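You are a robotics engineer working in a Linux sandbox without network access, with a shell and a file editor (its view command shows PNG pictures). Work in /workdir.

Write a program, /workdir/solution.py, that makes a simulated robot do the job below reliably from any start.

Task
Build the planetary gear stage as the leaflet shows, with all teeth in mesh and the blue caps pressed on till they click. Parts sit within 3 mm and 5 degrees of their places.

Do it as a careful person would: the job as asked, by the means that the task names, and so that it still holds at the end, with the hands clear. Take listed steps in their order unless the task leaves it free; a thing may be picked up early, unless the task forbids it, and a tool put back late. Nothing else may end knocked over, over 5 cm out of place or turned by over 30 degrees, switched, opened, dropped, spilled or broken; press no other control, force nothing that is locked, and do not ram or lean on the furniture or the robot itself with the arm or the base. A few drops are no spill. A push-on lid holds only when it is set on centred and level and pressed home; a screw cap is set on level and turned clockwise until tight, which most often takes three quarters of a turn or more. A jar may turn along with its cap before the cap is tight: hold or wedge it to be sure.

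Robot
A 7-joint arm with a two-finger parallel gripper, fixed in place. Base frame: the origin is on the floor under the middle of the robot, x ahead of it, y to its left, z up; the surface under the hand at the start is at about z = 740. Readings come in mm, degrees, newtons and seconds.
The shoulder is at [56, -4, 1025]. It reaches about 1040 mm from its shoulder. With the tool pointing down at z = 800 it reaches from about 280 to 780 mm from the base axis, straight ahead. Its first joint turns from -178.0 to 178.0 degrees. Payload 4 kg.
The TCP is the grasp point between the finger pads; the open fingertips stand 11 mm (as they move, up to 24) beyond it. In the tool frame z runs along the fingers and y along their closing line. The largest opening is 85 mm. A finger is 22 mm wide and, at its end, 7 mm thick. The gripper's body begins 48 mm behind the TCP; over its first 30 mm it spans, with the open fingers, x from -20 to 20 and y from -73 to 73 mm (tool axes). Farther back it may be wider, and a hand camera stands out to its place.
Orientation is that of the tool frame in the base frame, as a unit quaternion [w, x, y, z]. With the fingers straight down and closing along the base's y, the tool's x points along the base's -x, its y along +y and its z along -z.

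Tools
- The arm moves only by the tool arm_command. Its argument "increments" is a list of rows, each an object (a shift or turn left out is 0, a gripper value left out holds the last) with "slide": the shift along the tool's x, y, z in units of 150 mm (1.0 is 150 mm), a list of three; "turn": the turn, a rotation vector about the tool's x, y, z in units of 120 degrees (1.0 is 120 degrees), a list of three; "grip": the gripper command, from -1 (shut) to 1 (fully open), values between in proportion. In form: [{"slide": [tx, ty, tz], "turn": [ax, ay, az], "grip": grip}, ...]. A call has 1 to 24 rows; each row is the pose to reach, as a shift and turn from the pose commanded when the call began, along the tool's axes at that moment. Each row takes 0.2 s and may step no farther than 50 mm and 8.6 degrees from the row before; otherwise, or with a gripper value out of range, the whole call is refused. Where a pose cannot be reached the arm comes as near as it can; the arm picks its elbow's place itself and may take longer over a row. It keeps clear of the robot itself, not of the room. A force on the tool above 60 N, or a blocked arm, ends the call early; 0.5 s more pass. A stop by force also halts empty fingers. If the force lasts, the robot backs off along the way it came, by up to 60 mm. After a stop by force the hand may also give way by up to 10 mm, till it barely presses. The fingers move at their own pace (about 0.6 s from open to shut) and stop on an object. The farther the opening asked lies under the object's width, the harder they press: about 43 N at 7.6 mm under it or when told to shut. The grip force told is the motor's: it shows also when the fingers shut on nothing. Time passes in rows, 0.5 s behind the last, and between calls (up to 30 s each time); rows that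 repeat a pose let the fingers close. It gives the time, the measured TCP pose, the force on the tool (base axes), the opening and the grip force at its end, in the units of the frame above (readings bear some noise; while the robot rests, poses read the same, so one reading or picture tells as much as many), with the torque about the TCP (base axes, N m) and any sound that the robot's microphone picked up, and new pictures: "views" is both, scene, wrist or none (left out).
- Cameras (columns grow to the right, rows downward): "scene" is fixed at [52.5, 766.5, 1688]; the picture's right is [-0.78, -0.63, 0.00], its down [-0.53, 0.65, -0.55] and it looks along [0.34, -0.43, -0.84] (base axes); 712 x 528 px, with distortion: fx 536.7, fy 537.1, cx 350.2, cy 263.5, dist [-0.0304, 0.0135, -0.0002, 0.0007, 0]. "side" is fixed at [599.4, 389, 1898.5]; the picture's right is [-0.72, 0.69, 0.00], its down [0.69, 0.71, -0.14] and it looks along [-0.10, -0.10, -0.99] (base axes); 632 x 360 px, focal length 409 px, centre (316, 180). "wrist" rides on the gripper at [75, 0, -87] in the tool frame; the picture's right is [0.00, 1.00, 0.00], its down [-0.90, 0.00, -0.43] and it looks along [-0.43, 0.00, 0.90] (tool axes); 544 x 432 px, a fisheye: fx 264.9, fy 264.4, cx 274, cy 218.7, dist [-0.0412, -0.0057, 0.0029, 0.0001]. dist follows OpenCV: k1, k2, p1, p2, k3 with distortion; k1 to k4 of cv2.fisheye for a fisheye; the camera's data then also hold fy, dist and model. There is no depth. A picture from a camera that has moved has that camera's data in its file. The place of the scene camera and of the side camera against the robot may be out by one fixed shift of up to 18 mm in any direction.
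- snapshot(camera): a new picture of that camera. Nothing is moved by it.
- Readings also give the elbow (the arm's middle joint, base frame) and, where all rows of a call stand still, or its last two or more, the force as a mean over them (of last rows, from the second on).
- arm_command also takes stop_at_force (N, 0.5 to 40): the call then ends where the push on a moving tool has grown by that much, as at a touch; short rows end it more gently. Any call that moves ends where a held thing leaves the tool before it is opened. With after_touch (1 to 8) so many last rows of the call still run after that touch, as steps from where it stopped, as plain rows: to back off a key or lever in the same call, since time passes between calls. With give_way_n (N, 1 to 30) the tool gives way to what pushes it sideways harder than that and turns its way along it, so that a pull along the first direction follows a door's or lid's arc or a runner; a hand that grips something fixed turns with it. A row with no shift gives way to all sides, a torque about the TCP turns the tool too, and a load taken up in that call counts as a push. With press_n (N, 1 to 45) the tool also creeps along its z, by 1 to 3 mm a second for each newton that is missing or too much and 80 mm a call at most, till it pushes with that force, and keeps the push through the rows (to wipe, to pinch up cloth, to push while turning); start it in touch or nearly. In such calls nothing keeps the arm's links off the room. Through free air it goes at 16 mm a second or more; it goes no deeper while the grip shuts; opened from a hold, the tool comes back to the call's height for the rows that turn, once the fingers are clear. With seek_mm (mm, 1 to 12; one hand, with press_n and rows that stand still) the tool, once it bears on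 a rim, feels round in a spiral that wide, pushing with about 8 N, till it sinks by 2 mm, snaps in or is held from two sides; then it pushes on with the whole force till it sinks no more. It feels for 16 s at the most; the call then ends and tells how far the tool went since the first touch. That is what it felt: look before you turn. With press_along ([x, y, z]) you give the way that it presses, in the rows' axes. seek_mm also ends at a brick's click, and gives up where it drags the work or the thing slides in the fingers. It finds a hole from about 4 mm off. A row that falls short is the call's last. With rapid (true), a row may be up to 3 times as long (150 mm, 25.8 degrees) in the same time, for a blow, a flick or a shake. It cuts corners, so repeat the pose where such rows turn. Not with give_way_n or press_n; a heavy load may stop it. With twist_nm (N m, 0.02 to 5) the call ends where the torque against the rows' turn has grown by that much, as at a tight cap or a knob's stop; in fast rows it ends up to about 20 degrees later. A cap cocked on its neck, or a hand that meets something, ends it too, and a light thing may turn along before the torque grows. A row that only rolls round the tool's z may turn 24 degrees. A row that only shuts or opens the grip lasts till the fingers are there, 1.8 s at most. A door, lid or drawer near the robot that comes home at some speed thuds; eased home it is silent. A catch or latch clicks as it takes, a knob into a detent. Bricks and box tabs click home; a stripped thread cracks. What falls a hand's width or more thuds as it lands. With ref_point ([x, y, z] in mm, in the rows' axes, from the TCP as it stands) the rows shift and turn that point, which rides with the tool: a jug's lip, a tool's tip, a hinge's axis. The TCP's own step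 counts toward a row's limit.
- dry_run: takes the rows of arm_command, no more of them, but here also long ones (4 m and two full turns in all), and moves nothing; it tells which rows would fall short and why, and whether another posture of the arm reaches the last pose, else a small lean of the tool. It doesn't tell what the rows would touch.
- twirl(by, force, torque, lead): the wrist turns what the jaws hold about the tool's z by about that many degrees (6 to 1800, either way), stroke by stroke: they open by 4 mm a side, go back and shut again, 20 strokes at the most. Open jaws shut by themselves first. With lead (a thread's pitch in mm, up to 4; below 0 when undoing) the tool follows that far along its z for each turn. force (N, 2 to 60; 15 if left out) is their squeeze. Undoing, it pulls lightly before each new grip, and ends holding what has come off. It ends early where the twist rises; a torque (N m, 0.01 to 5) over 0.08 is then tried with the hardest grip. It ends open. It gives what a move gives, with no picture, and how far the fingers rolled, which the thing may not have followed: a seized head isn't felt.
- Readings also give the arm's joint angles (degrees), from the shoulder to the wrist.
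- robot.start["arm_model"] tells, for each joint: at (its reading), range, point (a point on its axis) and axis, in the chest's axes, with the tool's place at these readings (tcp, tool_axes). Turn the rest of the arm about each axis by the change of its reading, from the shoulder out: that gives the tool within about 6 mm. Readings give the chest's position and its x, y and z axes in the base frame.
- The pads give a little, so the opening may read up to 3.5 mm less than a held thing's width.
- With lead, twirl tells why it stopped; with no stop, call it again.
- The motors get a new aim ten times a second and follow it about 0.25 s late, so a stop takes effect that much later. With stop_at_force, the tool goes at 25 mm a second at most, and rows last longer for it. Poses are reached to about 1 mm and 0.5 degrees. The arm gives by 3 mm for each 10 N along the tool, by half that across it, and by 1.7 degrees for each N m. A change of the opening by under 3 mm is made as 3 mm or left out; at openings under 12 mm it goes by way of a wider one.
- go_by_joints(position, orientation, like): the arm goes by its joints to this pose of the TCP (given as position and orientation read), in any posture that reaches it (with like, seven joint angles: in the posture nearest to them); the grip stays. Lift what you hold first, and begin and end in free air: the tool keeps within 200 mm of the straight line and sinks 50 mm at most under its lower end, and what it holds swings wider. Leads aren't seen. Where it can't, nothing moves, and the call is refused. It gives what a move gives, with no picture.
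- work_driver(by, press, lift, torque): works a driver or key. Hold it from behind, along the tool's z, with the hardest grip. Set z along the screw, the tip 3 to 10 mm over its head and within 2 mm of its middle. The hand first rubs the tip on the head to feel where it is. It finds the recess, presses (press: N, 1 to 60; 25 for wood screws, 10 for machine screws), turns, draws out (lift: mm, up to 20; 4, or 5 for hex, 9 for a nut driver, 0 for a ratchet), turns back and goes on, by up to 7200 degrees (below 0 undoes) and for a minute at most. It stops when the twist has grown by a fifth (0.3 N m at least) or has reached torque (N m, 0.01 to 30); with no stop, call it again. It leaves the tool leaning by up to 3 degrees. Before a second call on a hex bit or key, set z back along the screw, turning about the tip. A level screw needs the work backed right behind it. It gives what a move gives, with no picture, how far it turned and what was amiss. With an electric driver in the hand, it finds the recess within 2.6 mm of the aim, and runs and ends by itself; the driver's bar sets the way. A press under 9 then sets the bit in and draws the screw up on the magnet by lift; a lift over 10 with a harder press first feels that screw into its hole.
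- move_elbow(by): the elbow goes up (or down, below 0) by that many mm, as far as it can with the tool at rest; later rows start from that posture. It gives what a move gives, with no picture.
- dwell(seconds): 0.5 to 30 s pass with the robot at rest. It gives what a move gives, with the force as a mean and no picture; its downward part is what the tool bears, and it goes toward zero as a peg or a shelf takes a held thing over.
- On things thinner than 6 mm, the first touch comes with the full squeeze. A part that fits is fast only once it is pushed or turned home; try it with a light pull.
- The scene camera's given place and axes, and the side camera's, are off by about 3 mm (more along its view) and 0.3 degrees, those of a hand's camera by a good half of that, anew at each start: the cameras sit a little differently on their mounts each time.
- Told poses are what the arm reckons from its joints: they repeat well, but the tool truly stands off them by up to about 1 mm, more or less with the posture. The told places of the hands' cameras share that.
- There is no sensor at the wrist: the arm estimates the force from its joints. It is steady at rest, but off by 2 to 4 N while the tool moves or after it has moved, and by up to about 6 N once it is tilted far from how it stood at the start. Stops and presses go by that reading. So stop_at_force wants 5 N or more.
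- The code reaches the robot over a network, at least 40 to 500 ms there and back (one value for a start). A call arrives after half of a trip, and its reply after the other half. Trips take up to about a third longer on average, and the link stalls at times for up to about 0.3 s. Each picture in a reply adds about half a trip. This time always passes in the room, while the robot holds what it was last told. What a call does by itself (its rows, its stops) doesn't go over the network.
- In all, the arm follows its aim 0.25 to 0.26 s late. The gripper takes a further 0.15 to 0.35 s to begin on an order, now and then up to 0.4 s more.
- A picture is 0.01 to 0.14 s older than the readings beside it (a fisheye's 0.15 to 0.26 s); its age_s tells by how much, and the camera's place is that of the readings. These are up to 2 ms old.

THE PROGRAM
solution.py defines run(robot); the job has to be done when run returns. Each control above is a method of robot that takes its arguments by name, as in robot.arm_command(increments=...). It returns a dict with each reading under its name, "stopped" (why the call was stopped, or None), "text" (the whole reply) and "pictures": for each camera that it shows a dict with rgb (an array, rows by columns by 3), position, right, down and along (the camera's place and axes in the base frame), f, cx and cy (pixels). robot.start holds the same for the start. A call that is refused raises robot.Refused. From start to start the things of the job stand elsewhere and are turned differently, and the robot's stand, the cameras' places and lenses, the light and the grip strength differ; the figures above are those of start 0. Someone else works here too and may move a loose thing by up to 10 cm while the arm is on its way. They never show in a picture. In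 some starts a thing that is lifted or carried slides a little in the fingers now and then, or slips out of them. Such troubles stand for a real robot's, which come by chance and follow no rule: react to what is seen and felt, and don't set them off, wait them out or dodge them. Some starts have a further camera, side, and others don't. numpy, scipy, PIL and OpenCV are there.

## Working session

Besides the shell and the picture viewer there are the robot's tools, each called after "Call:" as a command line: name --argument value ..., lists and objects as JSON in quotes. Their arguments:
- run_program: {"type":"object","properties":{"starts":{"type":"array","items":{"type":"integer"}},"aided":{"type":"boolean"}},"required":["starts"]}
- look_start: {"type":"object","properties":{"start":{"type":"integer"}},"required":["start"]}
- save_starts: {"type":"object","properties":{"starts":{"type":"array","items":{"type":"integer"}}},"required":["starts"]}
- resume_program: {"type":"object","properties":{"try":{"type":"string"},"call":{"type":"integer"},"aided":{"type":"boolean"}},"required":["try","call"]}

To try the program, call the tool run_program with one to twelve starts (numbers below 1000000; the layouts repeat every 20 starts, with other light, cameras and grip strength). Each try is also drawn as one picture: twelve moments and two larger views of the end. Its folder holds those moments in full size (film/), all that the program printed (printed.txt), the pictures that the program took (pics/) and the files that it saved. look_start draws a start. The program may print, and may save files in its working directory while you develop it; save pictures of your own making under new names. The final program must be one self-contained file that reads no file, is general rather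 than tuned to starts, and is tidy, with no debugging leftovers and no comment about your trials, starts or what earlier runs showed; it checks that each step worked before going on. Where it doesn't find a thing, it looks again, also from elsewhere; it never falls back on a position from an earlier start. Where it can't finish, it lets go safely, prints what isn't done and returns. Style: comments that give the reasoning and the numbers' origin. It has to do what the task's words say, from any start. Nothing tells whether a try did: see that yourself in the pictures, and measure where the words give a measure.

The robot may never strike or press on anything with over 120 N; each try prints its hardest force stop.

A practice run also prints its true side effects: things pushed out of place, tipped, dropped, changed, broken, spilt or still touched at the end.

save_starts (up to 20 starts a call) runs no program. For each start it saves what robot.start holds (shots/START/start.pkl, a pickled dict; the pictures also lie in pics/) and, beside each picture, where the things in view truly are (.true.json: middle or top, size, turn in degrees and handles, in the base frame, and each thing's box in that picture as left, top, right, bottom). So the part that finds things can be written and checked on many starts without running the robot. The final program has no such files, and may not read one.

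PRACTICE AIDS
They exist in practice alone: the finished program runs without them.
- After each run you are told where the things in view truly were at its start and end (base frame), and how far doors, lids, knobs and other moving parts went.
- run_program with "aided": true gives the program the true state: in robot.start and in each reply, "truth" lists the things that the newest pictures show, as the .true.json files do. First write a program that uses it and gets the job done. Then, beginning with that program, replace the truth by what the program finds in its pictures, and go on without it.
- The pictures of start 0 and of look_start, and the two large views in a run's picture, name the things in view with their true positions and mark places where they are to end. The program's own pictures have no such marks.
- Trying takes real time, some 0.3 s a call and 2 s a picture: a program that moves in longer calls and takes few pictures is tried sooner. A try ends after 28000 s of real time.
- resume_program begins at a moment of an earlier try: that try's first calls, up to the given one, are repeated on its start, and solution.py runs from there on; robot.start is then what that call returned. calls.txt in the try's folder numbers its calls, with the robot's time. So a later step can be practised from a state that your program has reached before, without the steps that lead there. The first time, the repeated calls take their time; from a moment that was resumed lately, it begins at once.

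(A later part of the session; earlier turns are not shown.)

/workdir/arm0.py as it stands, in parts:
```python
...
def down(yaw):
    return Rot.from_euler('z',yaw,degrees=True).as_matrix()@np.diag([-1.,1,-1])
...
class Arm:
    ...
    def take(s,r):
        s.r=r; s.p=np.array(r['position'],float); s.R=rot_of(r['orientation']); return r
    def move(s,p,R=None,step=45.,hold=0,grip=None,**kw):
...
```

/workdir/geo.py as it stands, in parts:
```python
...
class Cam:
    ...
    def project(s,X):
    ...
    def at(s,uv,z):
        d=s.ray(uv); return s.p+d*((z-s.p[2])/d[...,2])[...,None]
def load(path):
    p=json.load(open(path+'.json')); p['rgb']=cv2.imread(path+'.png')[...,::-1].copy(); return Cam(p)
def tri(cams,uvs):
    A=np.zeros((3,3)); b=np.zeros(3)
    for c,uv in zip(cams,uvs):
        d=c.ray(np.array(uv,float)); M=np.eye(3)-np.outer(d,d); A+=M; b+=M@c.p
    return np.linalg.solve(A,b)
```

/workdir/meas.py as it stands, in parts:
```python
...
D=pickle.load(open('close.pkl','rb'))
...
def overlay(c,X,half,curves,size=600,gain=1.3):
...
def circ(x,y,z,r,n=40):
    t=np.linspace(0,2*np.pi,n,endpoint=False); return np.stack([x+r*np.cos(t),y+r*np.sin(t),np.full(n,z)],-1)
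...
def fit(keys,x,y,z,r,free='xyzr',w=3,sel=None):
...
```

Call:
run_program --starts '[0]'

```text
start 0: the program ran to its end; ended at 56 s after 35 calls; force stops 0; side effects: none; picture: runs/004_start0/film.png
truly, at the start (base frame, mm): planet carrier middle [510.0, 282.0, 773.0], turned -91.0 degrees; sealed bearing middle [395.0, 72.0, 745.0], turned -26.0 degrees; sealed bearing middle [319.0, -100.0, 745.0], turned 21.0 degrees; sun gear middle [631.0, 360.0, 778.0], turned -118.0 degrees; bronze planet bush middle [531.0, -163.0, 755.0], turned 169.0 degrees; planet gear middle [429.0, 651.0, 752.0], turned -130.0 degrees; bronze planet bush middle [444.0, -76.0, 755.0], turned 174.0 degrees; planet gear middle [393.0, 491.0, 752.0], turned 35.0 degrees; bronze planet bush middle [400.0, 221.0, 755.0], turned 124.0 degrees; planet gear middle [674.0, 586.0, 752.0], turned 125.0 degrees; bronze planet bush middle [385.0, 270.0, 755.0], turned 151.0 degrees; planet gear middle [444.0, 789.0, 752.0], turned -64.0 degrees; ring gear middle [537.0, 481.0, 748.0], turned -73.0 degrees; carrier plate middle [355.0, 367.0, 749.0], turned -18.0 degrees; coupling hub middle [632.0, 164.0, 754.0], turned -168.0 degrees; red coupling star middle [332.0, 18.0, 746.0], turned -100.0 degrees
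truly, at the end (base frame, mm): planet carrier middle [510.0, 282.0, 773.0], turned -91.0 degrees; sealed bearing middle [395.0, 72.0, 745.0], turned -26.0 degrees; sealed bearing middle [319.0, -100.0, 745.0], turned 21.0 degrees; sun gear middle [631.0, 360.0, 778.0], turned -118.0 degrees; bronze planet bush middle [531.0, -163.0, 755.0], turned 169.0 degrees; planet gear middle [429.0, 651.0, 752.0], turned -130.0 degrees; bronze planet bush middle [444.0, -76.0, 755.0], turned 174.0 degrees; planet gear middle [393.0, 491.0, 752.0], turned 35.0 degrees; bronze planet bush middle [400.0, 221.0, 755.0], turned 124.0 degrees; planet gear middle [674.0, 586.0, 752.0], turned 125.0 degrees; bronze planet bush middle [385.0, 270.0, 755.0], turned 151.0 degrees; planet gear middle [444.0, 789.0, 752.0], turned -64.0 degrees; ring gear middle [537.0, 481.0, 748.0], turned -73.0 degrees; carrier plate middle [355.0, 367.0, 749.0], turned -18.0 degrees; coupling hub middle [632.0, 164.0, 754.0], turned -168.0 degrees; red coupling star middle [332.0, 18.0, 746.0], turned -100.0 degrees
 [0.003, -0.382, 0.924, 0.003] [322.9 332.2 902.1] [-1.5, -0.4, -0.7] 15.8
step [0.3 0.  0. ] [375.9, 386.2, 815.3] [0.003, -0.382, 0.924, 0.003] [323.6 333.  902.2] [-2.2, -0.5, -1.0] 17.2
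step [0.3 0.5 0. ] [375.2, 387.2, 815.2] [0.003, -0.382, 0.924, 0.003] [322.9 333.8 902. ] [-1.5, -0.3, -1.4] 18.6
step [0.3 1.  0. ] [375.2, 387.1, 815.2] [0.003, -0.382, 0.924, 0.003] [322.9 333.7 902. ] [-1.3, -0.1, -1.4] 20.0
step [0.3 0.5 0. ] [375.2, 387.1, 815.2] [0.003, -0.382, 0.924, 0.003] [322.9 333.7 902. ] [-1.4, -0.2, -1.4] 21.3
step [0.3 0.  0. ] [375.8, 386.1, 815.3] [0.003, -0.382, 0.924, 0.003] [323.5 332.7 901.9] [-1.5, -1.4, -1.3] 22.7
step [0.3 5.  0. ] [371.9, 389.7, 815.4] [0.003, -0.382, 0.924, 0.003] [319.6 335.8 902.1] [-0.6, -2.2, -0.5] 24.1
step [0.3 0.  0. ] [375.7, 386.2, 815.0] [0.002, -0.382, 0.924, 0.004] [323.7 332.7 902.1] [-0.5, -1.9, -0.8] 25.6
step [ 0.3  0.  10. ] [375.2, 385.9, 805.4] [0.003, -0.382, 0.924, 0.003] [323.1 332.5 891.9] [-1.4, -0.7, -0.7] 26.9
step [ 0.3  0.  20. ] [375.2, 386.3, 794.8] [0.002, -0.382, 0.924, 0.004] [323.  332.8 881.8] [-0.5, -1.5, -0.6] 28.3
step [ 0.3  0.  30. ] [376.0, 386.5, 785.1] [0.003, -0.382, 0.924, 0.003] [323.8 333.1 871.9] [-0.9, -1.7, -0.7] 29.8
step [0.3 0.  0. ] [375.3, 386.3, 815.5] [0.003, -0.382, 0.924, 0.003] [322.9 332.8 902.2] [-0.5, -1.2, -1.4] 31.2
step [20.3  0.   0. ] [361.6, 372.4, 815.0] [0.003, -0.382, 0.924, 0.003] [309.4 318.9 901.9] [-0.5, -0.9, 1.2] 32.7
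step [0.3 0.  0. ] [375.7, 385.7, 814.6] [0.002, -0.382, 0.924, 0.004] [323.5 332.6 901.7] [-0.5, -1.8, -0.8] 34.1
step [ 0.3 20.   0. ] [360.9, 400.5, 815.1] [0.003, -0.382, 0.924, 0.003] [308.5 347.2 902.1] [1.4, -0.3, 0.4] 35.7
step [0.3 0.  0. ] [375.4, 385.5, 814.8] [0.002, -0.382, 0.924, 0.004] [323.  331.9 901.9] [-0.5, -0.2, -0.3] 37.1
dict_keys(['stopped', 'text', 'taken', 'pictures'])
taken
0.5 64.1 0.1 39.6
0 41.9 0.1 41.6
-0.3 30.1 0.1 43.5
-0.5 21.2 0.0 45.5
-0.6 17.3 0.1 47.5
-0.7 13.1 0.0 49.5
-0.8 8.5 0.2 51.5
-0.9 3.6 0.0 53.9
-1 0.0 34.7 55.5
clock: 55.5
position: [375.3, 385.8, 815.1]
orientation: [0.003, -0.382, 0.924, 0.003]
force: [-0.6, 0.0, -0.1]
mean force: [-0.52, 0.08, -0.26]
wrist_torque: [-0.01, -0.08, -0.07]
gripper_width: 0.0
gripper_force: 34.7
joint angles: [14.1, 66.6, -75.4, 92.8, 66.8, 75.1, 124.0]
elbow: [435.0, 83.1, 1198.0]
joints allow a turn about the tool's z of: [360.0, -50.0]
chest position: [-0.0, -0.1, 1025.0]
chest axes: [[1.0, 0.0, 0.0], [0.0, 1.0, 0.0], [0.0, 0.0, 1.0]]
```

```bash
cd /workdir; cat > n1.py <<'EOF'
import meas
from meas import *
N=pickle.load(open('runs/004_start0/noise.pkl','rb'))
np.set_printoptions(precision=2,suppress=True,linewidth=200)
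R0=None
for i,n in enumerate(N):
    if n['tag']=='grip': continue
    meas.D['x']=n; c=Cam(n)
    v,e=fit(['x'],355,367,744.5,46,'xyz',4)
    X=np.array([v['x'],v['y'],v['z']]); loc=c.R@(X-c.p)
    q=n['q'];R=Rot.from_quat([q[1],q[2],q[3],q[0]]).as_matrix()
    if R0 is None: R0=R; CR=c.R; l0=loc; t0=np.array(n['tcp']); c0=c.p
    print(n['cmd'],'| cam-vis',-R0.T@CR.T@(loc-l0)-n['cmd'],'| tcp',R0.T@(n['tcp']-t0)-n['cmd'],'| camtold',R0.T@(c.p-c0)-n['cmd'],'| obj',X,Rot.from_matrix(R0.T@c.R.T@CR@R0).as_rotvec(degrees=True))
ims=[cv2.resize(n['rgb'][...,::-1],None,fx=1,fy=1) for n in N if n['tag']=='grip']
cv2.imwrite('v/a.png',np.vstack([np.hstack([ims[0],ims[1],ims[2]]),np.hstack([ims[4],ims[6],ims[8]])]))
EOF
python3 n1.py
```

```text
[0. 0. 0.] | cam-vis [0. 0. 0.] | tcp [0. 0. 0.] | camtold [0. 0. 0.] | obj [354.58 366.63 743.8 ] [ 0. -0. -0.]
[0. 0. 0.] | cam-vis [ 0.03  0.06 -0.23] | tcp [-0.   0.  -0.2] | camtold [-0.07  0.07 -0.2 ] | obj [354.71 366.7  743.78] [ 0.02 -0.01  0.01]
[0. 0. 0.] | cam-vis [ 0.02  0.05 -0.15] | tcp [-0.   0.  -0.2] | camtold [-0.07  0.07 -0.2 ] | obj [354.68 366.7  743.86] [ 0.01 -0.01  0.01]
[0.3 0.  0. ] | cam-vis [-0.26  0.07 -0.17] | tcp [-0.3  0.  -0.2] | camtold [-0.37  0.07 -0.2 ] | obj [354.71 366.7  743.84] [ 0.01 -0.01  0.01]
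[0.6 0.  0. ] | cam-vis [-0.58  0.08 -0.15] | tcp [-0.6  0.  -0.2] | camtold [-0.67  0.07 -0.2 ] | obj [354.7  366.68 743.86] [ 0.01 -0.01  0.01]
[0.9 0.  0. ] | cam-vis [ 0.08  0.1  -0.16] | tcp [ 0.16  0.07 -0.21] | camtold [-0.05  0.14 -0.2 ] | obj [354.67 366.76 743.85] [ 0.   -0.01  0.01]
[1.9 0.  0. ] | cam-vis [ 0.14  0.18 -0.05] | tcp [ 0.15  0.07 -0.21] | camtold [-0.06  0.28 -0.21] | obj [354.69 366.85 743.97] [ 0.   -0.01  0.01]
[1.6 0.  0. ] | cam-vis [ 0.4   0.25 -0.09] | tcp [ 0.45  0.21 -0.11] | camtold [ 0.24  0.28 -0.21] | obj [354.68 366.77 743.92] [-0.   -0.    0.01]
[1.3 0.  0. ] | cam-vis [-0.31  0.19 -0.16] | tcp [-0.31  0.28 -0.11] | camtold [-0.52  0.07 -0.2 ] | obj [354.81 366.68 743.84] [0.   0.01 0.01]
[0.3 0.  0. ] | cam-vis [-0.33  0.06 -0.23] | tcp [-0.23 -0.07 -0.2 ] | camtold [-0.58  0.14 -0.3 ] | obj [354.78 366.86 743.88] [ 0.02 -0.02  0.01]
[0.3 0.5 0. ] | cam-vis [-0.3   0.69 -0.07] | tcp [-0.44  0.63 -0.09] | camtold [-0.65  0.7  -0.09] | obj [354.86 366.89 743.83] [ 0.   -0.01  0.02]
[0.3 1.  0. ] | cam-vis [-0.32  0.03 -0.09] | tcp [-0.37  0.06 -0.09] | camtold [-0.58  0.13 -0.09] | obj [354.72 366.9  743.81] [-0.   -0.01  0.02]
[0.3 0.5 0. ] | cam-vis [-0.32  0.51 -0.12] | tcp [-0.37  0.56 -0.09] | camtold [-0.58  0.63 -0.09] | obj [354.71 366.92 743.79] [-0.   -0.01  0.02]
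[0.3 0.  0. ] | cam-vis [-0.16 -0.02 -0.05] | tcp [-0.09 -0.07 -0.2 ] | camtold [-0.3  0.   0. ] | obj [354.69 366.77 743.76] [ 0.   -0.01 -0.01]
[0.3 5.  0. ] | cam-vis [ 0.31  0.22 -0.09] | tcp [ 0.13  0.23 -0.27] | camtold [ 0.27 -0.05 -0.17] | obj [354.89 366.45 743.9 ] [ 0.03 -0.02  0.01]
[0.3 0.  0. ] | cam-vis [-0.24 -0.1  -0.14] | tcp [-0.09  0.07  0.1 ] | camtold [-0.44 -0.14 -0.2 ] | obj [354.74 366.75 743.86] [-0.01  0.   -0.  ]
[ 0.3  0.  10. ] | cam-vis [0.61 0.11 0.05] | tcp [ 0.54  0.15 -0.3 ] | camtold [ 0.19  0.08 -0.  ] | obj [354.9  366.86 743.84] [ 0.02  0.01 -0.01]
[ 0.3  0.  20. ] | cam-vis [0.12 0.12 0.25] | tcp [0.33 0.38 0.3 ] | camtold [0.12 0.31 0.1 ] | obj [354.41 366.75 743.94] [-0.01  0.02  0.  ]
[ 0.3  0.  30. ] | cam-vis [-0.34  0.02  0.34] | tcp [-0.31 -0.1   0.  ] | camtold [-0.59 -0.1   0.  ] | obj [354.86 366.66 744.13] [0.02 0.01 0.  ]
[0.3 0.  0. ] | cam-vis [ 0.22  0.47 -0.43] | tcp [ 0.12  0.43 -0.4 ] | camtold [ 0.05  0.5  -0.3 ] | obj [354.75 366.82 743.7 ] [ 0.   -0.03  0.02]
[20.3  0.   0. ] | cam-vis [-0.22  0.25  0.04] | tcp [-0.36  0.26 -0.03] | camtold [-0.57  0.19 -0.13] | obj [355.07 366.92 744.06] [ 0.03 -0.07  0.  ]
[0.3 0.  0. ] | cam-vis [ 0.19 -0.07  0.17] | tcp [ 0.27 -0.29  0.49] | camtold [-0.23 -0.07  0.2 ] | obj [354.69 366.81 743.71] [-0.02  0.08  0.  ]
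[ 0.3 20.   0. ] | cam-vis [0.09 0.09 0.34] | tcp [0.29 0.65 0.12] | camtold [ 0.08  0.86 -0.08] | obj [354.15 367.1  744.25] [ 0.05 -0.01  0.01]
[0.3 0.  0. ] | cam-vis [0.71 0.18 0.23] | tcp [ 0.62 -0.22  0.29] | camtold [ 0.62 -0.21 -0.01] | obj [354.87 366.44 744.03] [-0.02  0.01  0.01]
```

View /workdir/v/a.png

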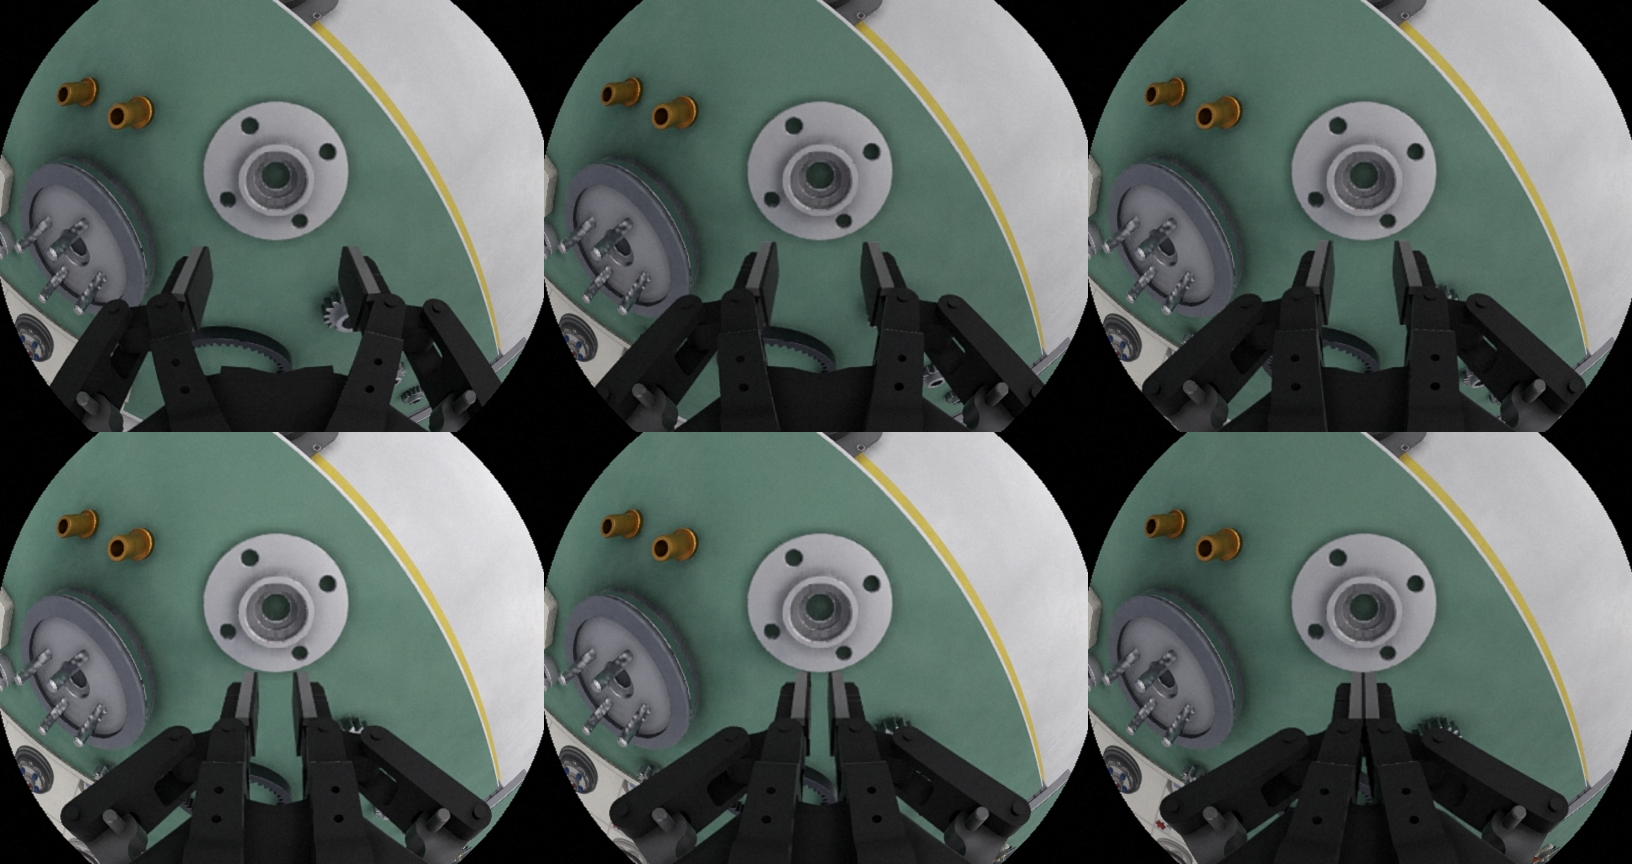

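```bash
cd /workdir; cat > n2.py <<'EOF'
from meas import *
def show(name,keys,X,half,curves,size=600):
    return np.hstack([overlay(Cam(D[k]),np.array(X,float),half,curves,size) for k in keys])
K=['carrier_top','carrier_45','carrier_25']
cs=[Cam(D[k]) for k in K]
def back(k,px,py,half=90,size=560,X=(510,282,775)):
    c=Cam(D[k]); X=np.array(X,float); uv=c.project(X); s=half*265/np.linalg.norm(X-c.p)
    return uv-s+2*s/size*np.array([size-1-px,size-1-py])
tops=[[(172,215),(741,175),(1305,176)],[(345,168),(890,150),(1446,167)],[(390,341),(945,247),(1503,221)],[(216,386),(768,286),(1331,241)]]
for t in tops:
    P=tri(cs,[back(k,p[0]-560*i,p[1]) for i,(k,p) in enumerate(zip(K,t))]); print(P,np.hypot(P[0]-510,P[1]-282.3),np.degrees(np.arctan2(P[1]-282.3,P[0]-510)))
for b in [[(778,388),(1338,377)],[(933,356),(1496,351)],[(884,253),(1446,276)]]:
    print('foot',[cs[i+1].at(back(K[i+1],p[0]-560*(i+1),p[1]),z).round(1) for i,p in enumerate(b) for z in (758,)])
print(fit(K,510,282,758,18.5,w=2.5)); print(fit(K,510,282,753,11,w=2.5))
x,y=510,282.4
cur=[circ(x,y,763.5,75,90),circ(x,y,763.5,59,90),circ(x,y,758.5,58.5,90),circ(x,y,758.5,18.7),circ(x,y,753.5,11)]
for a in range(4):
    t=np.radians(-1+90*a); cur+=[circ(x+35*np.cos(t),y+35*np.sin(t),z,r,12) for z,r in((805.5,4),(758.5,5))]
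cv2.imwrite('v/a.png',np.vstack([show('',K,(510,282,775),65,cur),show('',K,(510,282,758),25,cur)]))
EOF
python3 n2.py
```

```text
[510.52457601 317.04465378 803.99962378] 34.74861359009211 89.13501201037785
[545.60824869 281.96445826 802.61014284] 35.609829587491426 -0.5398905347551102
[509.08496576 247.71700724 804.72682642] 34.59509612320317 -91.51564009891224
[474.99098505 283.02272045 804.16146678] 35.01647401866948 178.81736316500954
foot [array([473.8, 283.8, 758. ]), array([475.5, 283.8, 758. ])]
foot [array([508.4, 246.3, 758. ]), array([510.6, 247.2, 758. ])]
foot [array([543.9, 281.6, 758. ]), array([546. , 281.8, 758. ])]
({'x': 508.91, 'y': 281.94, 'z': 758.6, 'r': 17.71}, 0.2)
({'x': 509.58, 'y': 282.15, 'z': 753.01, 'r': 10.77}, 0.2)
```

View /workdir/v/a.png

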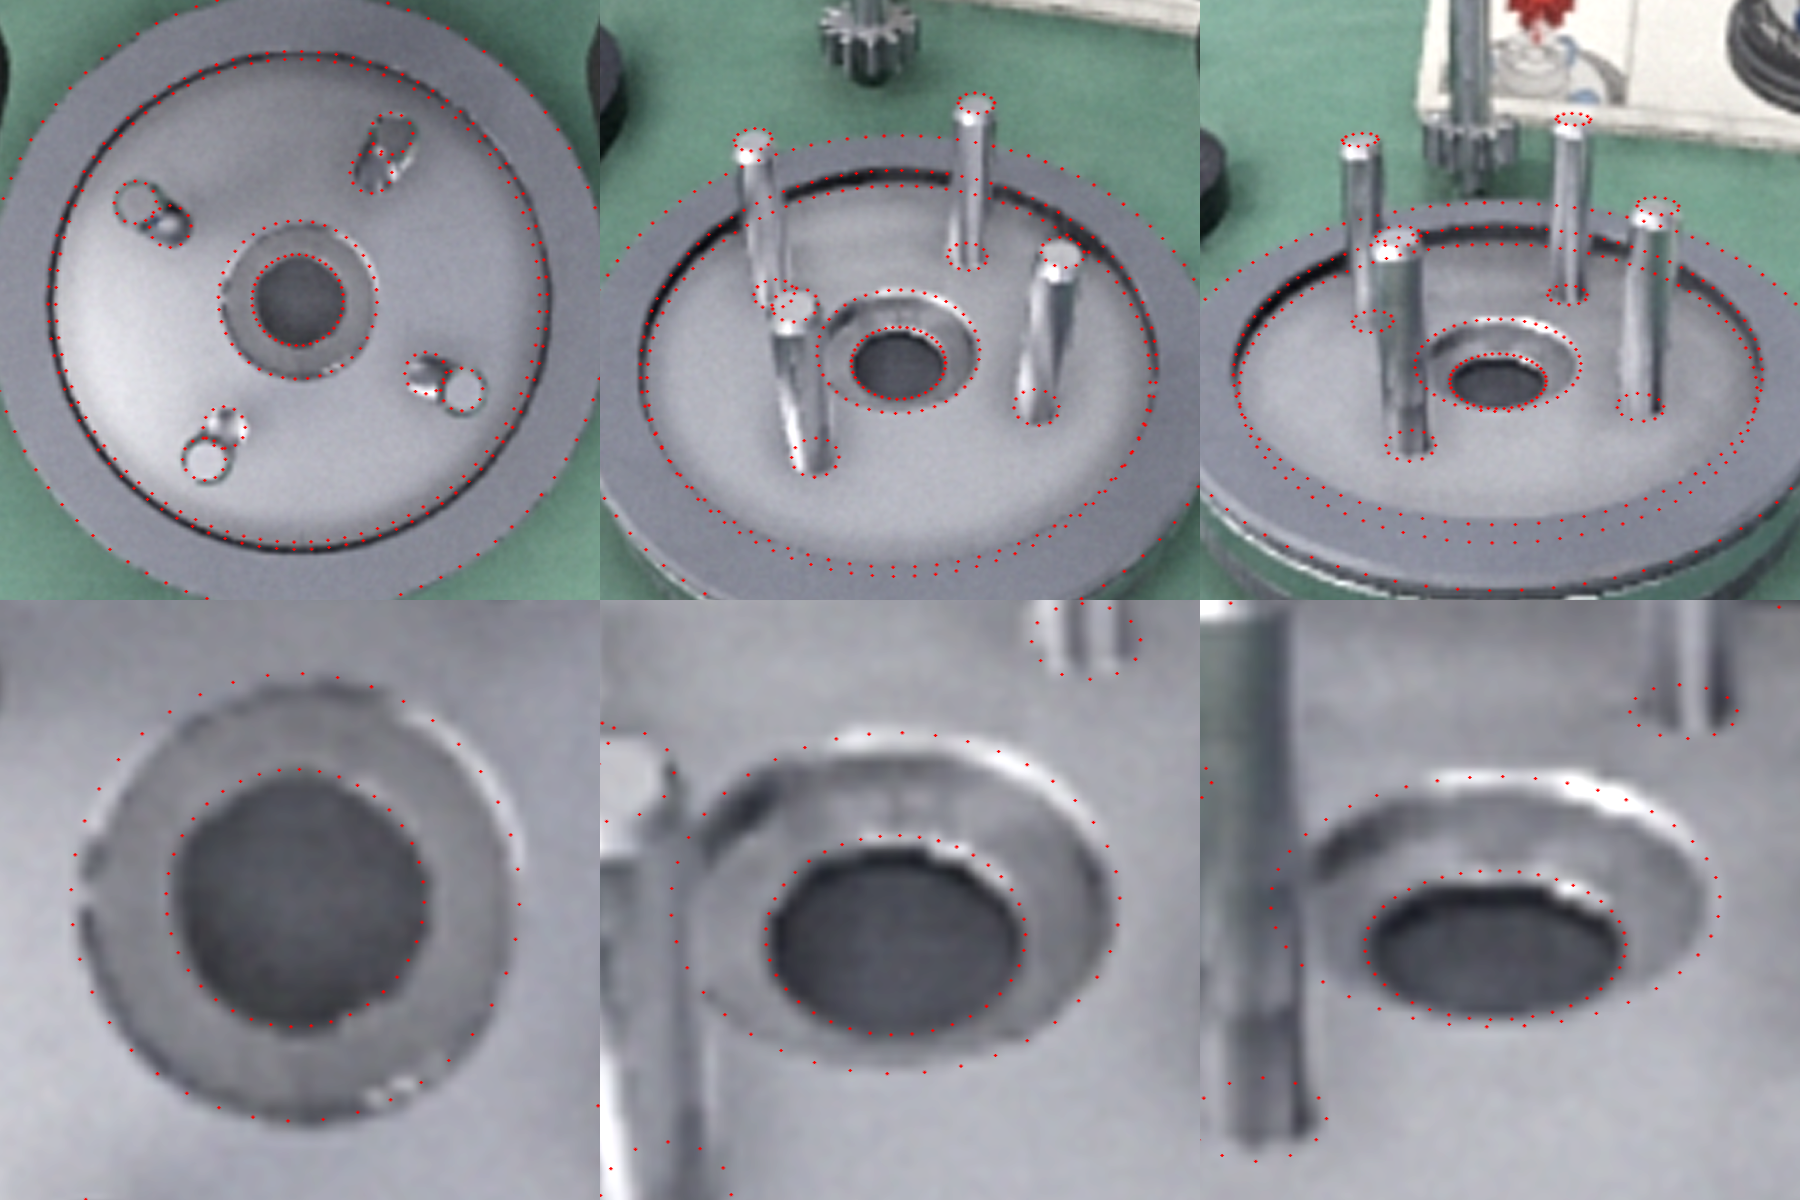

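```bash
cd /workdir; cat > n3.py <<'EOF'
from meas import *
def rings(x,y,L,n=36): return [circ(x,y,739.3+z,r,n) for r,z in L]
rows=[]
def show(n,X,half,L,ks=('_top','_45','_25'),size=480):
    out=[]
    for k in ks:
        k=n+k; r,z=L[0]
        v,e=fit([k],X[0],X[1],739.3+z,r,'xy',3); print(k,v,e)
        out.append(overlay(Cam(D[k]),np.array(X,float),half,rings(v['x'],v['y'],L),size))
    return np.hstack(out)
rows.append(show('planet',(393,491,755),26,[(8.3,24),(13,23.5),(13,14),(22.2,14),(22.2,0)]))
rows.append(show('plate',(355,367,752),30,[(46,4.7),(22,17.5),(22,5),(18,18),(17.7,13),(14,13),(14,5),(10,5)]))
rows.append(show('hub',(632,164,757),26,[(20,17.7),(20,0),(7.8,18),(20,29),(10.5,29)]))
cv2.imwrite('v/a.png',np.vstack(rows)); rows=[]
rows.append(show('bush',(400,221,757),22,[(5.3,31),(8,30),(8,6),(11,5.7),(11,0)]))
rows.append(show('cap',(456,69.5,747),16,[(9,11.5),(6,14),(9,0)]))
rows.append(show('sun',(631,360,778),45,[(6.3,75),(7.5,73.5),(7.5,25),(17.2,25),(17.2,11),(7.5,0)]))
cv2.imwrite('v/b.png',np.vstack(rows))
EOF
python3 n3.py
```

```text
planet_top {'x': 391.48, 'y': 490.73, 'z': 763.3, 'r': 8.3} 0.18
planet_45 {'x': 392.79, 'y': 491.34, 'z': 763.3, 'r': 8.3} 0.19
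planet_25 {'x': 392.85, 'y': 491.51, 'z': 763.3, 'r': 8.3} 0.25
plate_top {'x': 354.77, 'y': 366.43, 'z': 744.0, 'r': 46.0} 0.18
plate_45 {'x': 354.96, 'y': 367.16, 'z': 744.0, 'r': 46.0} 0.18
plate_25 {'x': 355.12, 'y': 367.53, 'z': 744.0, 'r': 46.0} 0.23
hub_top {'x': 632.0, 'y': 165.41, 'z': 757.0, 'r': 20.0} 0.06
hub_45 {'x': 631.74, 'y': 165.18, 'z': 757.0, 'r': 20.0} 0.14
hub_25 {'x': 631.98, 'y': 164.74, 'z': 757.0, 'r': 20.0} 0.15
bush_top {'x': 399.42, 'y': 221.0, 'z': 770.3, 'r': 5.3} 0.05
bush_45 {'x': 399.54, 'y': 221.28, 'z': 770.3, 'r': 5.3} 0.08
bush_25 {'x': 399.66, 'y': 221.47, 'z': 770.3, 'r': 5.3} 0.18
cap_top {'x': 456.82, 'y': 69.75, 'z': 750.8, 'r': 9.0} 0.0
cap_45 {'x': 456.36, 'y': 69.86, 'z': 750.8, 'r': 9.0} 0.0
cap_25 {'x': 456.37, 'y': 69.39, 'z': 750.8, 'r': 9.0} 0.0
sun_top {'x': 630.3, 'y': 359.25, 'z': 814.3, 'r': 6.3} 0.18
sun_45 {'x': 631.02, 'y': 359.61, 'z': 814.3, 'r': 6.3} 0.22
sun_25 {'x': 630.19, 'y': 360.52, 'z': 814.3, 'r': 6.3} 0.17
```

View /workdir/v/a.png

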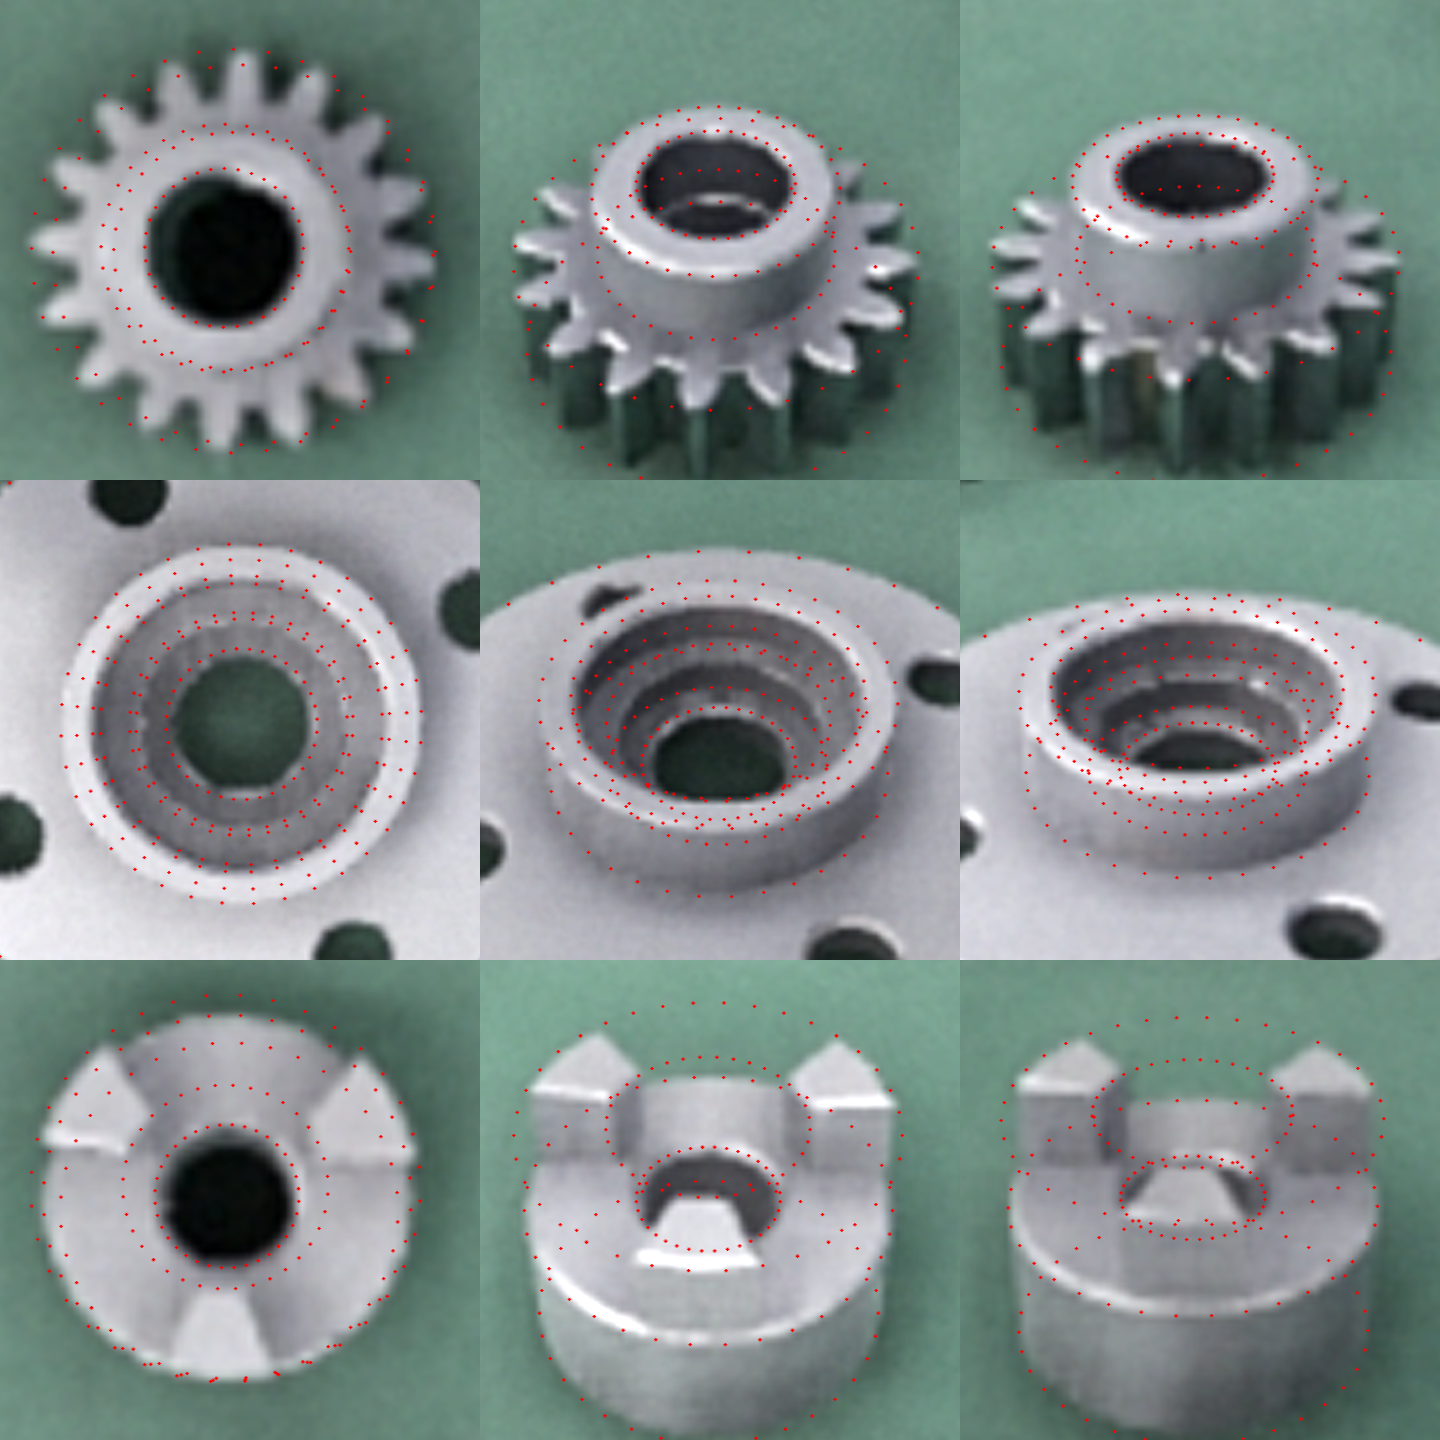

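View /workdir/v/b.png

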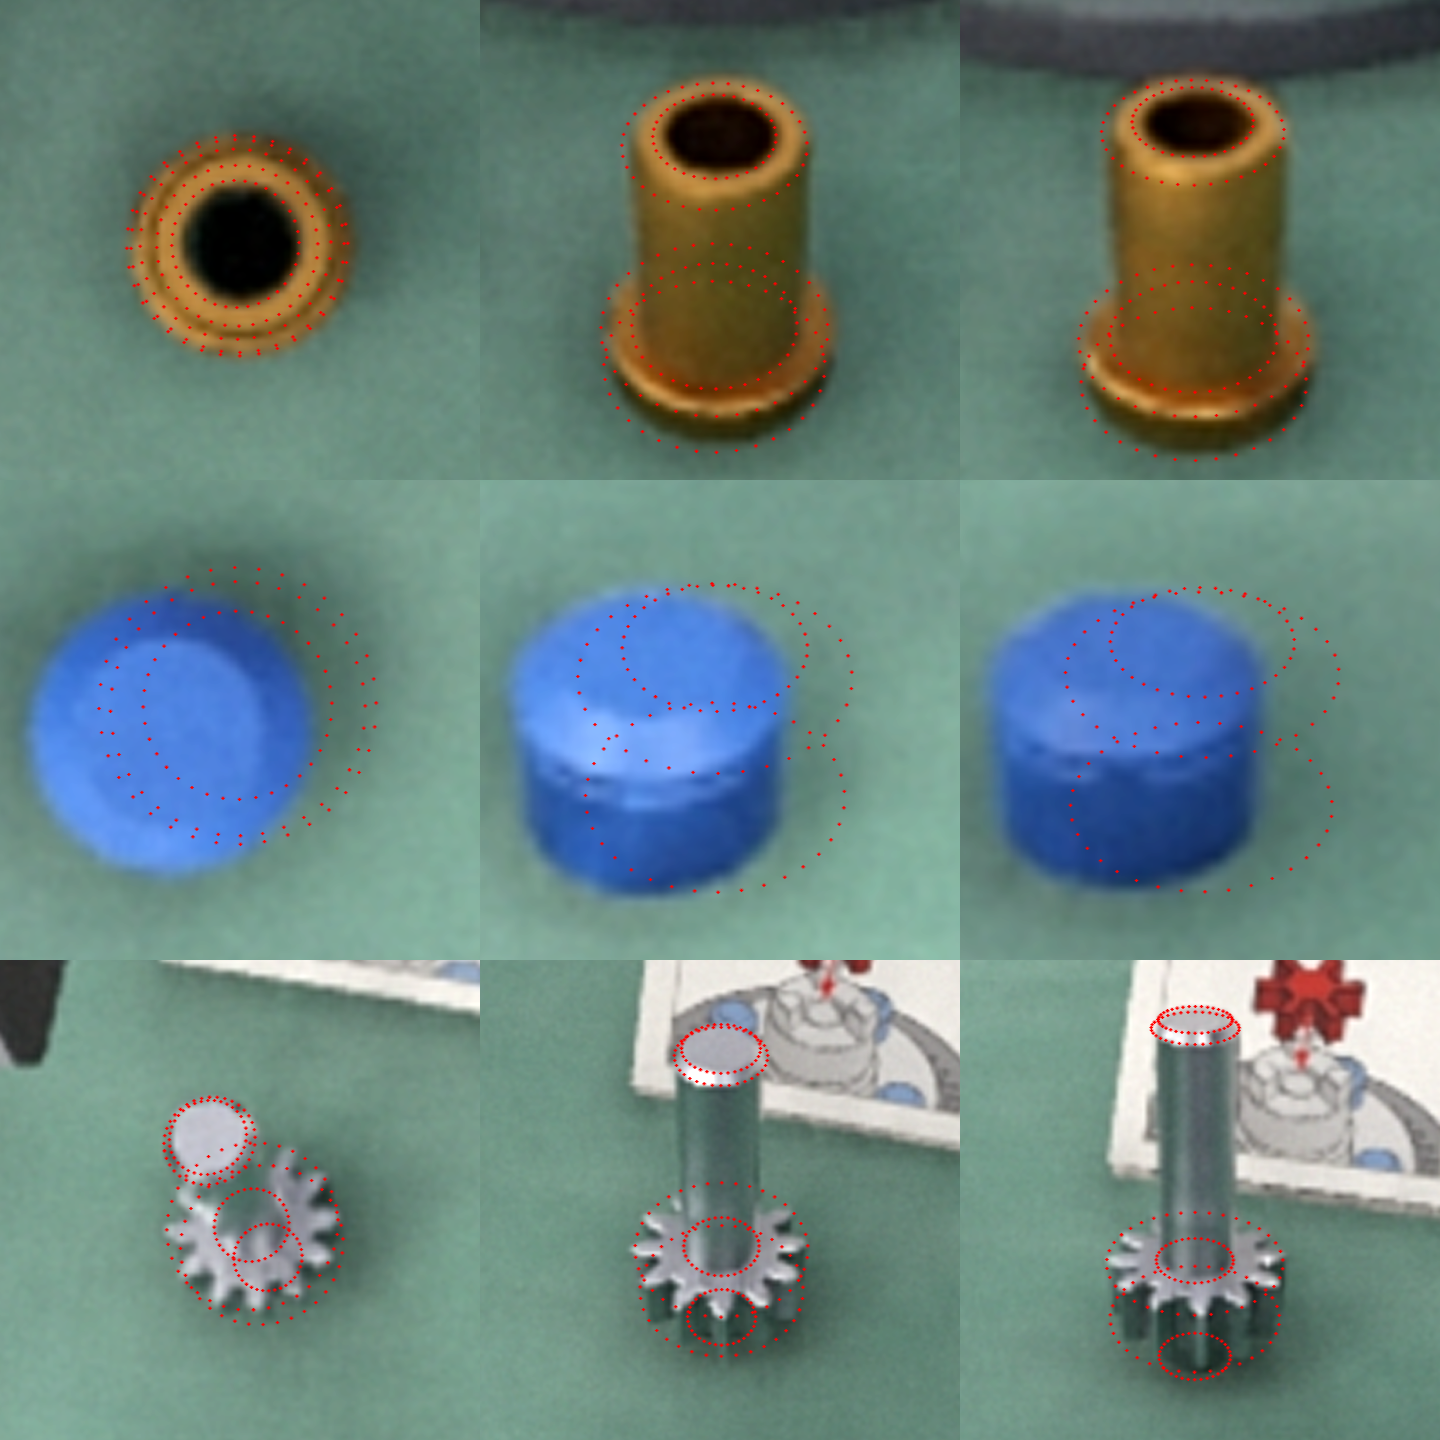

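```bash
cd /workdir; cat > t1.py <<'EOF'
def run(robot):
    a=Arm(robot); out=[]
    c=Cam(robot.start['pictures']['scene'])
    def rec(r,tag):
        out.append(dict(r['pictures']['scene'],tcp=r['position'],q=r['orientation'],tag=tag,w=r['gripper_width'])); print(tag,r['position'],r['orientation'],r['joint angles'],r['clock'],r['stopped'])
    al=c.R[2]; P=c.p+al*330
    z=c.R[1]; 
    for roll,g in [(0,1),(0,0),(0,-0.6),(90,-0.6)]:
        x=al*np.cos(np.radians(roll))+c.R[0]*np.sin(np.radians(roll))
        R=np.array([x,np.cross(z,x),z]).T
        if roll==0 and g==1:
            print(robot.dry_run(increments=[{'slide':list(a.R.T@(P+z*110-a.p)/150),'turn':list(Rot.from_matrix(a.R.T@R).as_rotvec(degrees=True)/120)}]))
        rec(a.move(P+z*110,R,hold=4,grip=g,views='scene'),(roll,g))
    a.move([520,-60,950],down(-10))
    for g in (1,0.5,0,-0.3,-0.6,-1):
        a.move([520,-60,772],down(-10),grip=g,hold=4)
        r=a.move([520,-60,745],step=2,stop_at_force=5)
        print(g,r['gripper_width'],r['position'],r['force'],r['stopped'],r['clock'])
        r=robot.dwell(seconds=0.5); print('   ',r['position'],r['force'],r.get('mean force')); a.take(r)
    print(r['text'])
    a.move([520,-60,800],grip=1)
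    for yaw in (-60,-120,-180):
        r=a.move([520,-60,800],down(yaw)); print(yaw,r['joint angles'],r['elbow'],r['text'].split('\n')[-3],r['force'])
    for d,t in ((700,0),(760,0),(790,0),(840,15),(880,25),(920,30)):
        az=np.radians(-6); R=Rot.from_euler('z',az).as_matrix()@Rot.from_euler('y',-t,degrees=True).as_matrix()@down(180)
        r=a.move([d*np.cos(az),d*np.sin(az),800],R,hold=2); print(d,t,r['position'],r['joint angles'],r['elbow'],r['force'],r['stopped'],r['clock'])
    print(r['text'])
    pickle.dump(out,open('hand.pkl','wb'))
EOF
cat geo.py arm0.py t1.py > solution.py
```

```text
(no output)
```

Call:
run_program --starts '[7]'

```text
start 7: the program ran to its end; ended at 63 s after 34 calls; force stops 0; side effects: none; picture: runs/005_start7/film.png
truly, at the start (base frame, mm): planet carrier middle [602.0, 421.0, 773.0], turned -33.0 degrees; sealed bearing middle [728.0, -3.0, 745.0], turned -95.0 degrees; sealed bearing middle [379.0, 292.0, 745.0], turned -141.0 degrees; sun gear middle [723.0, 101.0, 778.0], turned -135.0 degrees; bronze planet bush middle [860.0, 183.0, 755.0], turned -98.0 degrees; planet gear middle [473.0, 349.0, 752.0], turned 119.0 degrees; bronze planet bush middle [698.0, 155.0, 755.0], turned -145.0 degrees; planet gear middle [401.0, 725.0, 752.0], turned 167.0 degrees; bronze planet bush middle [469.0, 231.0, 755.0], turned -103.0 degrees; planet gear middle [155.0, 574.0, 752.0], turned 52.0 degrees; bronze planet bush middle [656.0, 103.0, 755.0], turned 58.0 degrees; planet gear middle [200.0, 643.0, 752.0], turned -86.0 degrees; ring gear middle [464.0, 573.0, 748.0], turned 86.0 degrees; carrier plate middle [330.0, 438.0, 749.0], turned 75.0 degrees; coupling hub middle [575.0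, 129.0, 754.0], turned -19.0 degrees; red coupling star middle [809.0, 308.0, 746.0], turned -109.0 degrees
truly, at the end (base frame, mm): planet carrier middle [602.0, 421.0, 773.0], turned -33.0 degrees; sealed bearing middle [728.0, -3.0, 745.0], turned -95.0 degrees; sealed bearing middle [379.0, 292.0, 745.0], turned -141.0 degrees; sun gear middle [723.0, 101.0, 778.0], turned -135.0 degrees; bronze planet bush middle [860.0, 183.0, 755.0], turned -98.0 degrees; planet gear middle [473.0, 349.0, 752.0], turned 119.0 degrees; bronze planet bush middle [698.0, 155.0, 755.0], turned -145.0 degrees; planet gear middle [401.0, 725.0, 752.0], turned 167.0 degrees; bronze planet bush middle [469.0, 231.0, 755.0], turned -103.0 degrees; planet gear middle [155.0, 574.0, 752.0], turned 52.0 degrees; bronze planet bush middle [656.0, 103.0, 755.0], turned 58.0 degrees; planet gear middle [200.0, 643.0, 752.0], turned -86.0 degrees; ring gear middle [464.0, 573.0, 748.0], turned 86.0 degrees; carrier plate middle [330.0, 438.0, 749.0], turned 75.0 degrees; coupling hub middle [575.0, 129.0, 754.0], turned -19.0 degrees; red coupling star middle [809.0, 308.0, 746.0], turned -109.0 degrees
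0, 0.9] None 36.3
    [520.5, -60.1, 744.8] [0.5, -1.1, 1.0] [0.48, -1.07, 0.93]
-0.6 17.2 [519.5, -60.1, 744.5] [1.6, -0.1, 0.6] None 42.9
    [519.6, -60.1, 744.7] [1.6, -0.2, 0.6] [1.59, -0.17, 0.58]
-1 0.0 [519.6, -60.4, 744.8] [0.1, 1.1, -0.3] None 49.5
    [519.6, -60.4, 745.0] [0.1, 1.2, -0.3] [0.06, 1.15, -0.29]
clock: 50.8
position: [519.6, -60.4, 745.0]
orientation: [0.001, 0.087, 0.996, 0.0]
force: [0.1, 1.2, -0.3]
mean force: [0.06, 1.15, -0.29]
wrist_torque: [-0.02, 0.06, 0.21]
gripper_width: 0.0
gripper_force: 23.8
joint angles: [35.2, 79.3, 86.0, 105.0, -80.7, 83.4, -121.1]
elbow: [405.1, 229.9, 1097.0]
chest position: [-0.0, -0.2, 1024.6]
chest axes: [[1.0, 0.0, 0.0], [0.0, 1.0, 0.0], [0.0, 0.0, 1.0]]
-60 [35.8, 77.7, 94.3, 103.3, -77.0, 91.3, -172.1] [401.9, 231.0, 1108.0] joints allow a turn about the tool's z of: [0.0, -360.0] [0.5, 0.8, 0.1]
-120 [33.3, 91.4, 110.0, 103.1, -86.6, 110.1, -175.6] [419.1, 219.0, 1009.2] joints allow a turn about the tool's z of: [0.0, -350.0] [0.5, 1.4, 0.7]
-180 [31.5, 96.5, 116.5, 103.8, -90.7, 117.3, -175.3] [423.9, 205.0, 970.9] joints allow a turn about the tool's z of: [0.0, -350.0] [0.6, 0.9, -0.2]
700 0 [518.7, -60.4, 799.8] [31.4, 96.5, 116.4, 103.7, -90.7, 117.3, -175.3] [423.9, 205.0, 970.9] [0.2, 0.8, 0.2] None 58.1
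760 0 [518.7, -60.4, 799.8] [31.4, 96.5, 116.4, 103.7, -90.7, 117.3, -175.3] [423.9, 205.0, 970.9] [0.3, 0.8, 0.3] None 59.0
790 0 [518.7, -60.4, 799.8] [31.4, 96.5, 116.4, 103.7, -90.7, 117.3, -175.3] [423.9, 205.0, 970.9] [0.3, 0.8, 0.2] None 60.0
840 15 [518.8, -61.3, 799.7] [31.3, 96.5, 116.4, 103.6, -90.7, 117.2, -175.2] [424.0, 204.1, 972.0] [1.0, 0.7, 0.0] None 61.0
880 25 [518.8, -61.2, 799.8] [31.3, 96.5, 116.4, 103.7, -90.7, 117.2, -175.2] [424.0, 204.1, 972.0] [1.0, 0.7, -0.1] None 62.0
920 30 [518.8, -61.2, 799.8] [31.3, 96.5, 116.4, 103.7, -90.7, 117.2, -175.2] [424.0, 204.1, 972.0] [1.0, 0.7, 0.0] None 63.0
clock: 63.0
position: [518.8, -61.2, 799.8]
orientation: [0.001, 0.543, 0.84, 0.003]
force: [1.0, 0.7, 0.0]
wrist_torque: [0.04, 0.24, 0.15]
gripper_width: 84.8
gripper_force: 0.0
joint angles: [31.3, 96.5, 116.4, 103.7, -90.7, 117.2, -175.2]
elbow: [424.0, 204.1, 972.0]
out of reach, approached as far as the arm can: row 1 (row 1: joint 6, 7 at its end (1 is at the shoulder); short by 25.0 mm and 8.0 degrees)
joints allow a turn about the tool's z of: [0.0, -350.0]
chest position: [-0.0, -0.2, 1024.6]
chest axes: [[1.0, 0.0, 0.0], [0.0, 1.0, 0.0], [0.0, 0.0, 1.0]]
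```

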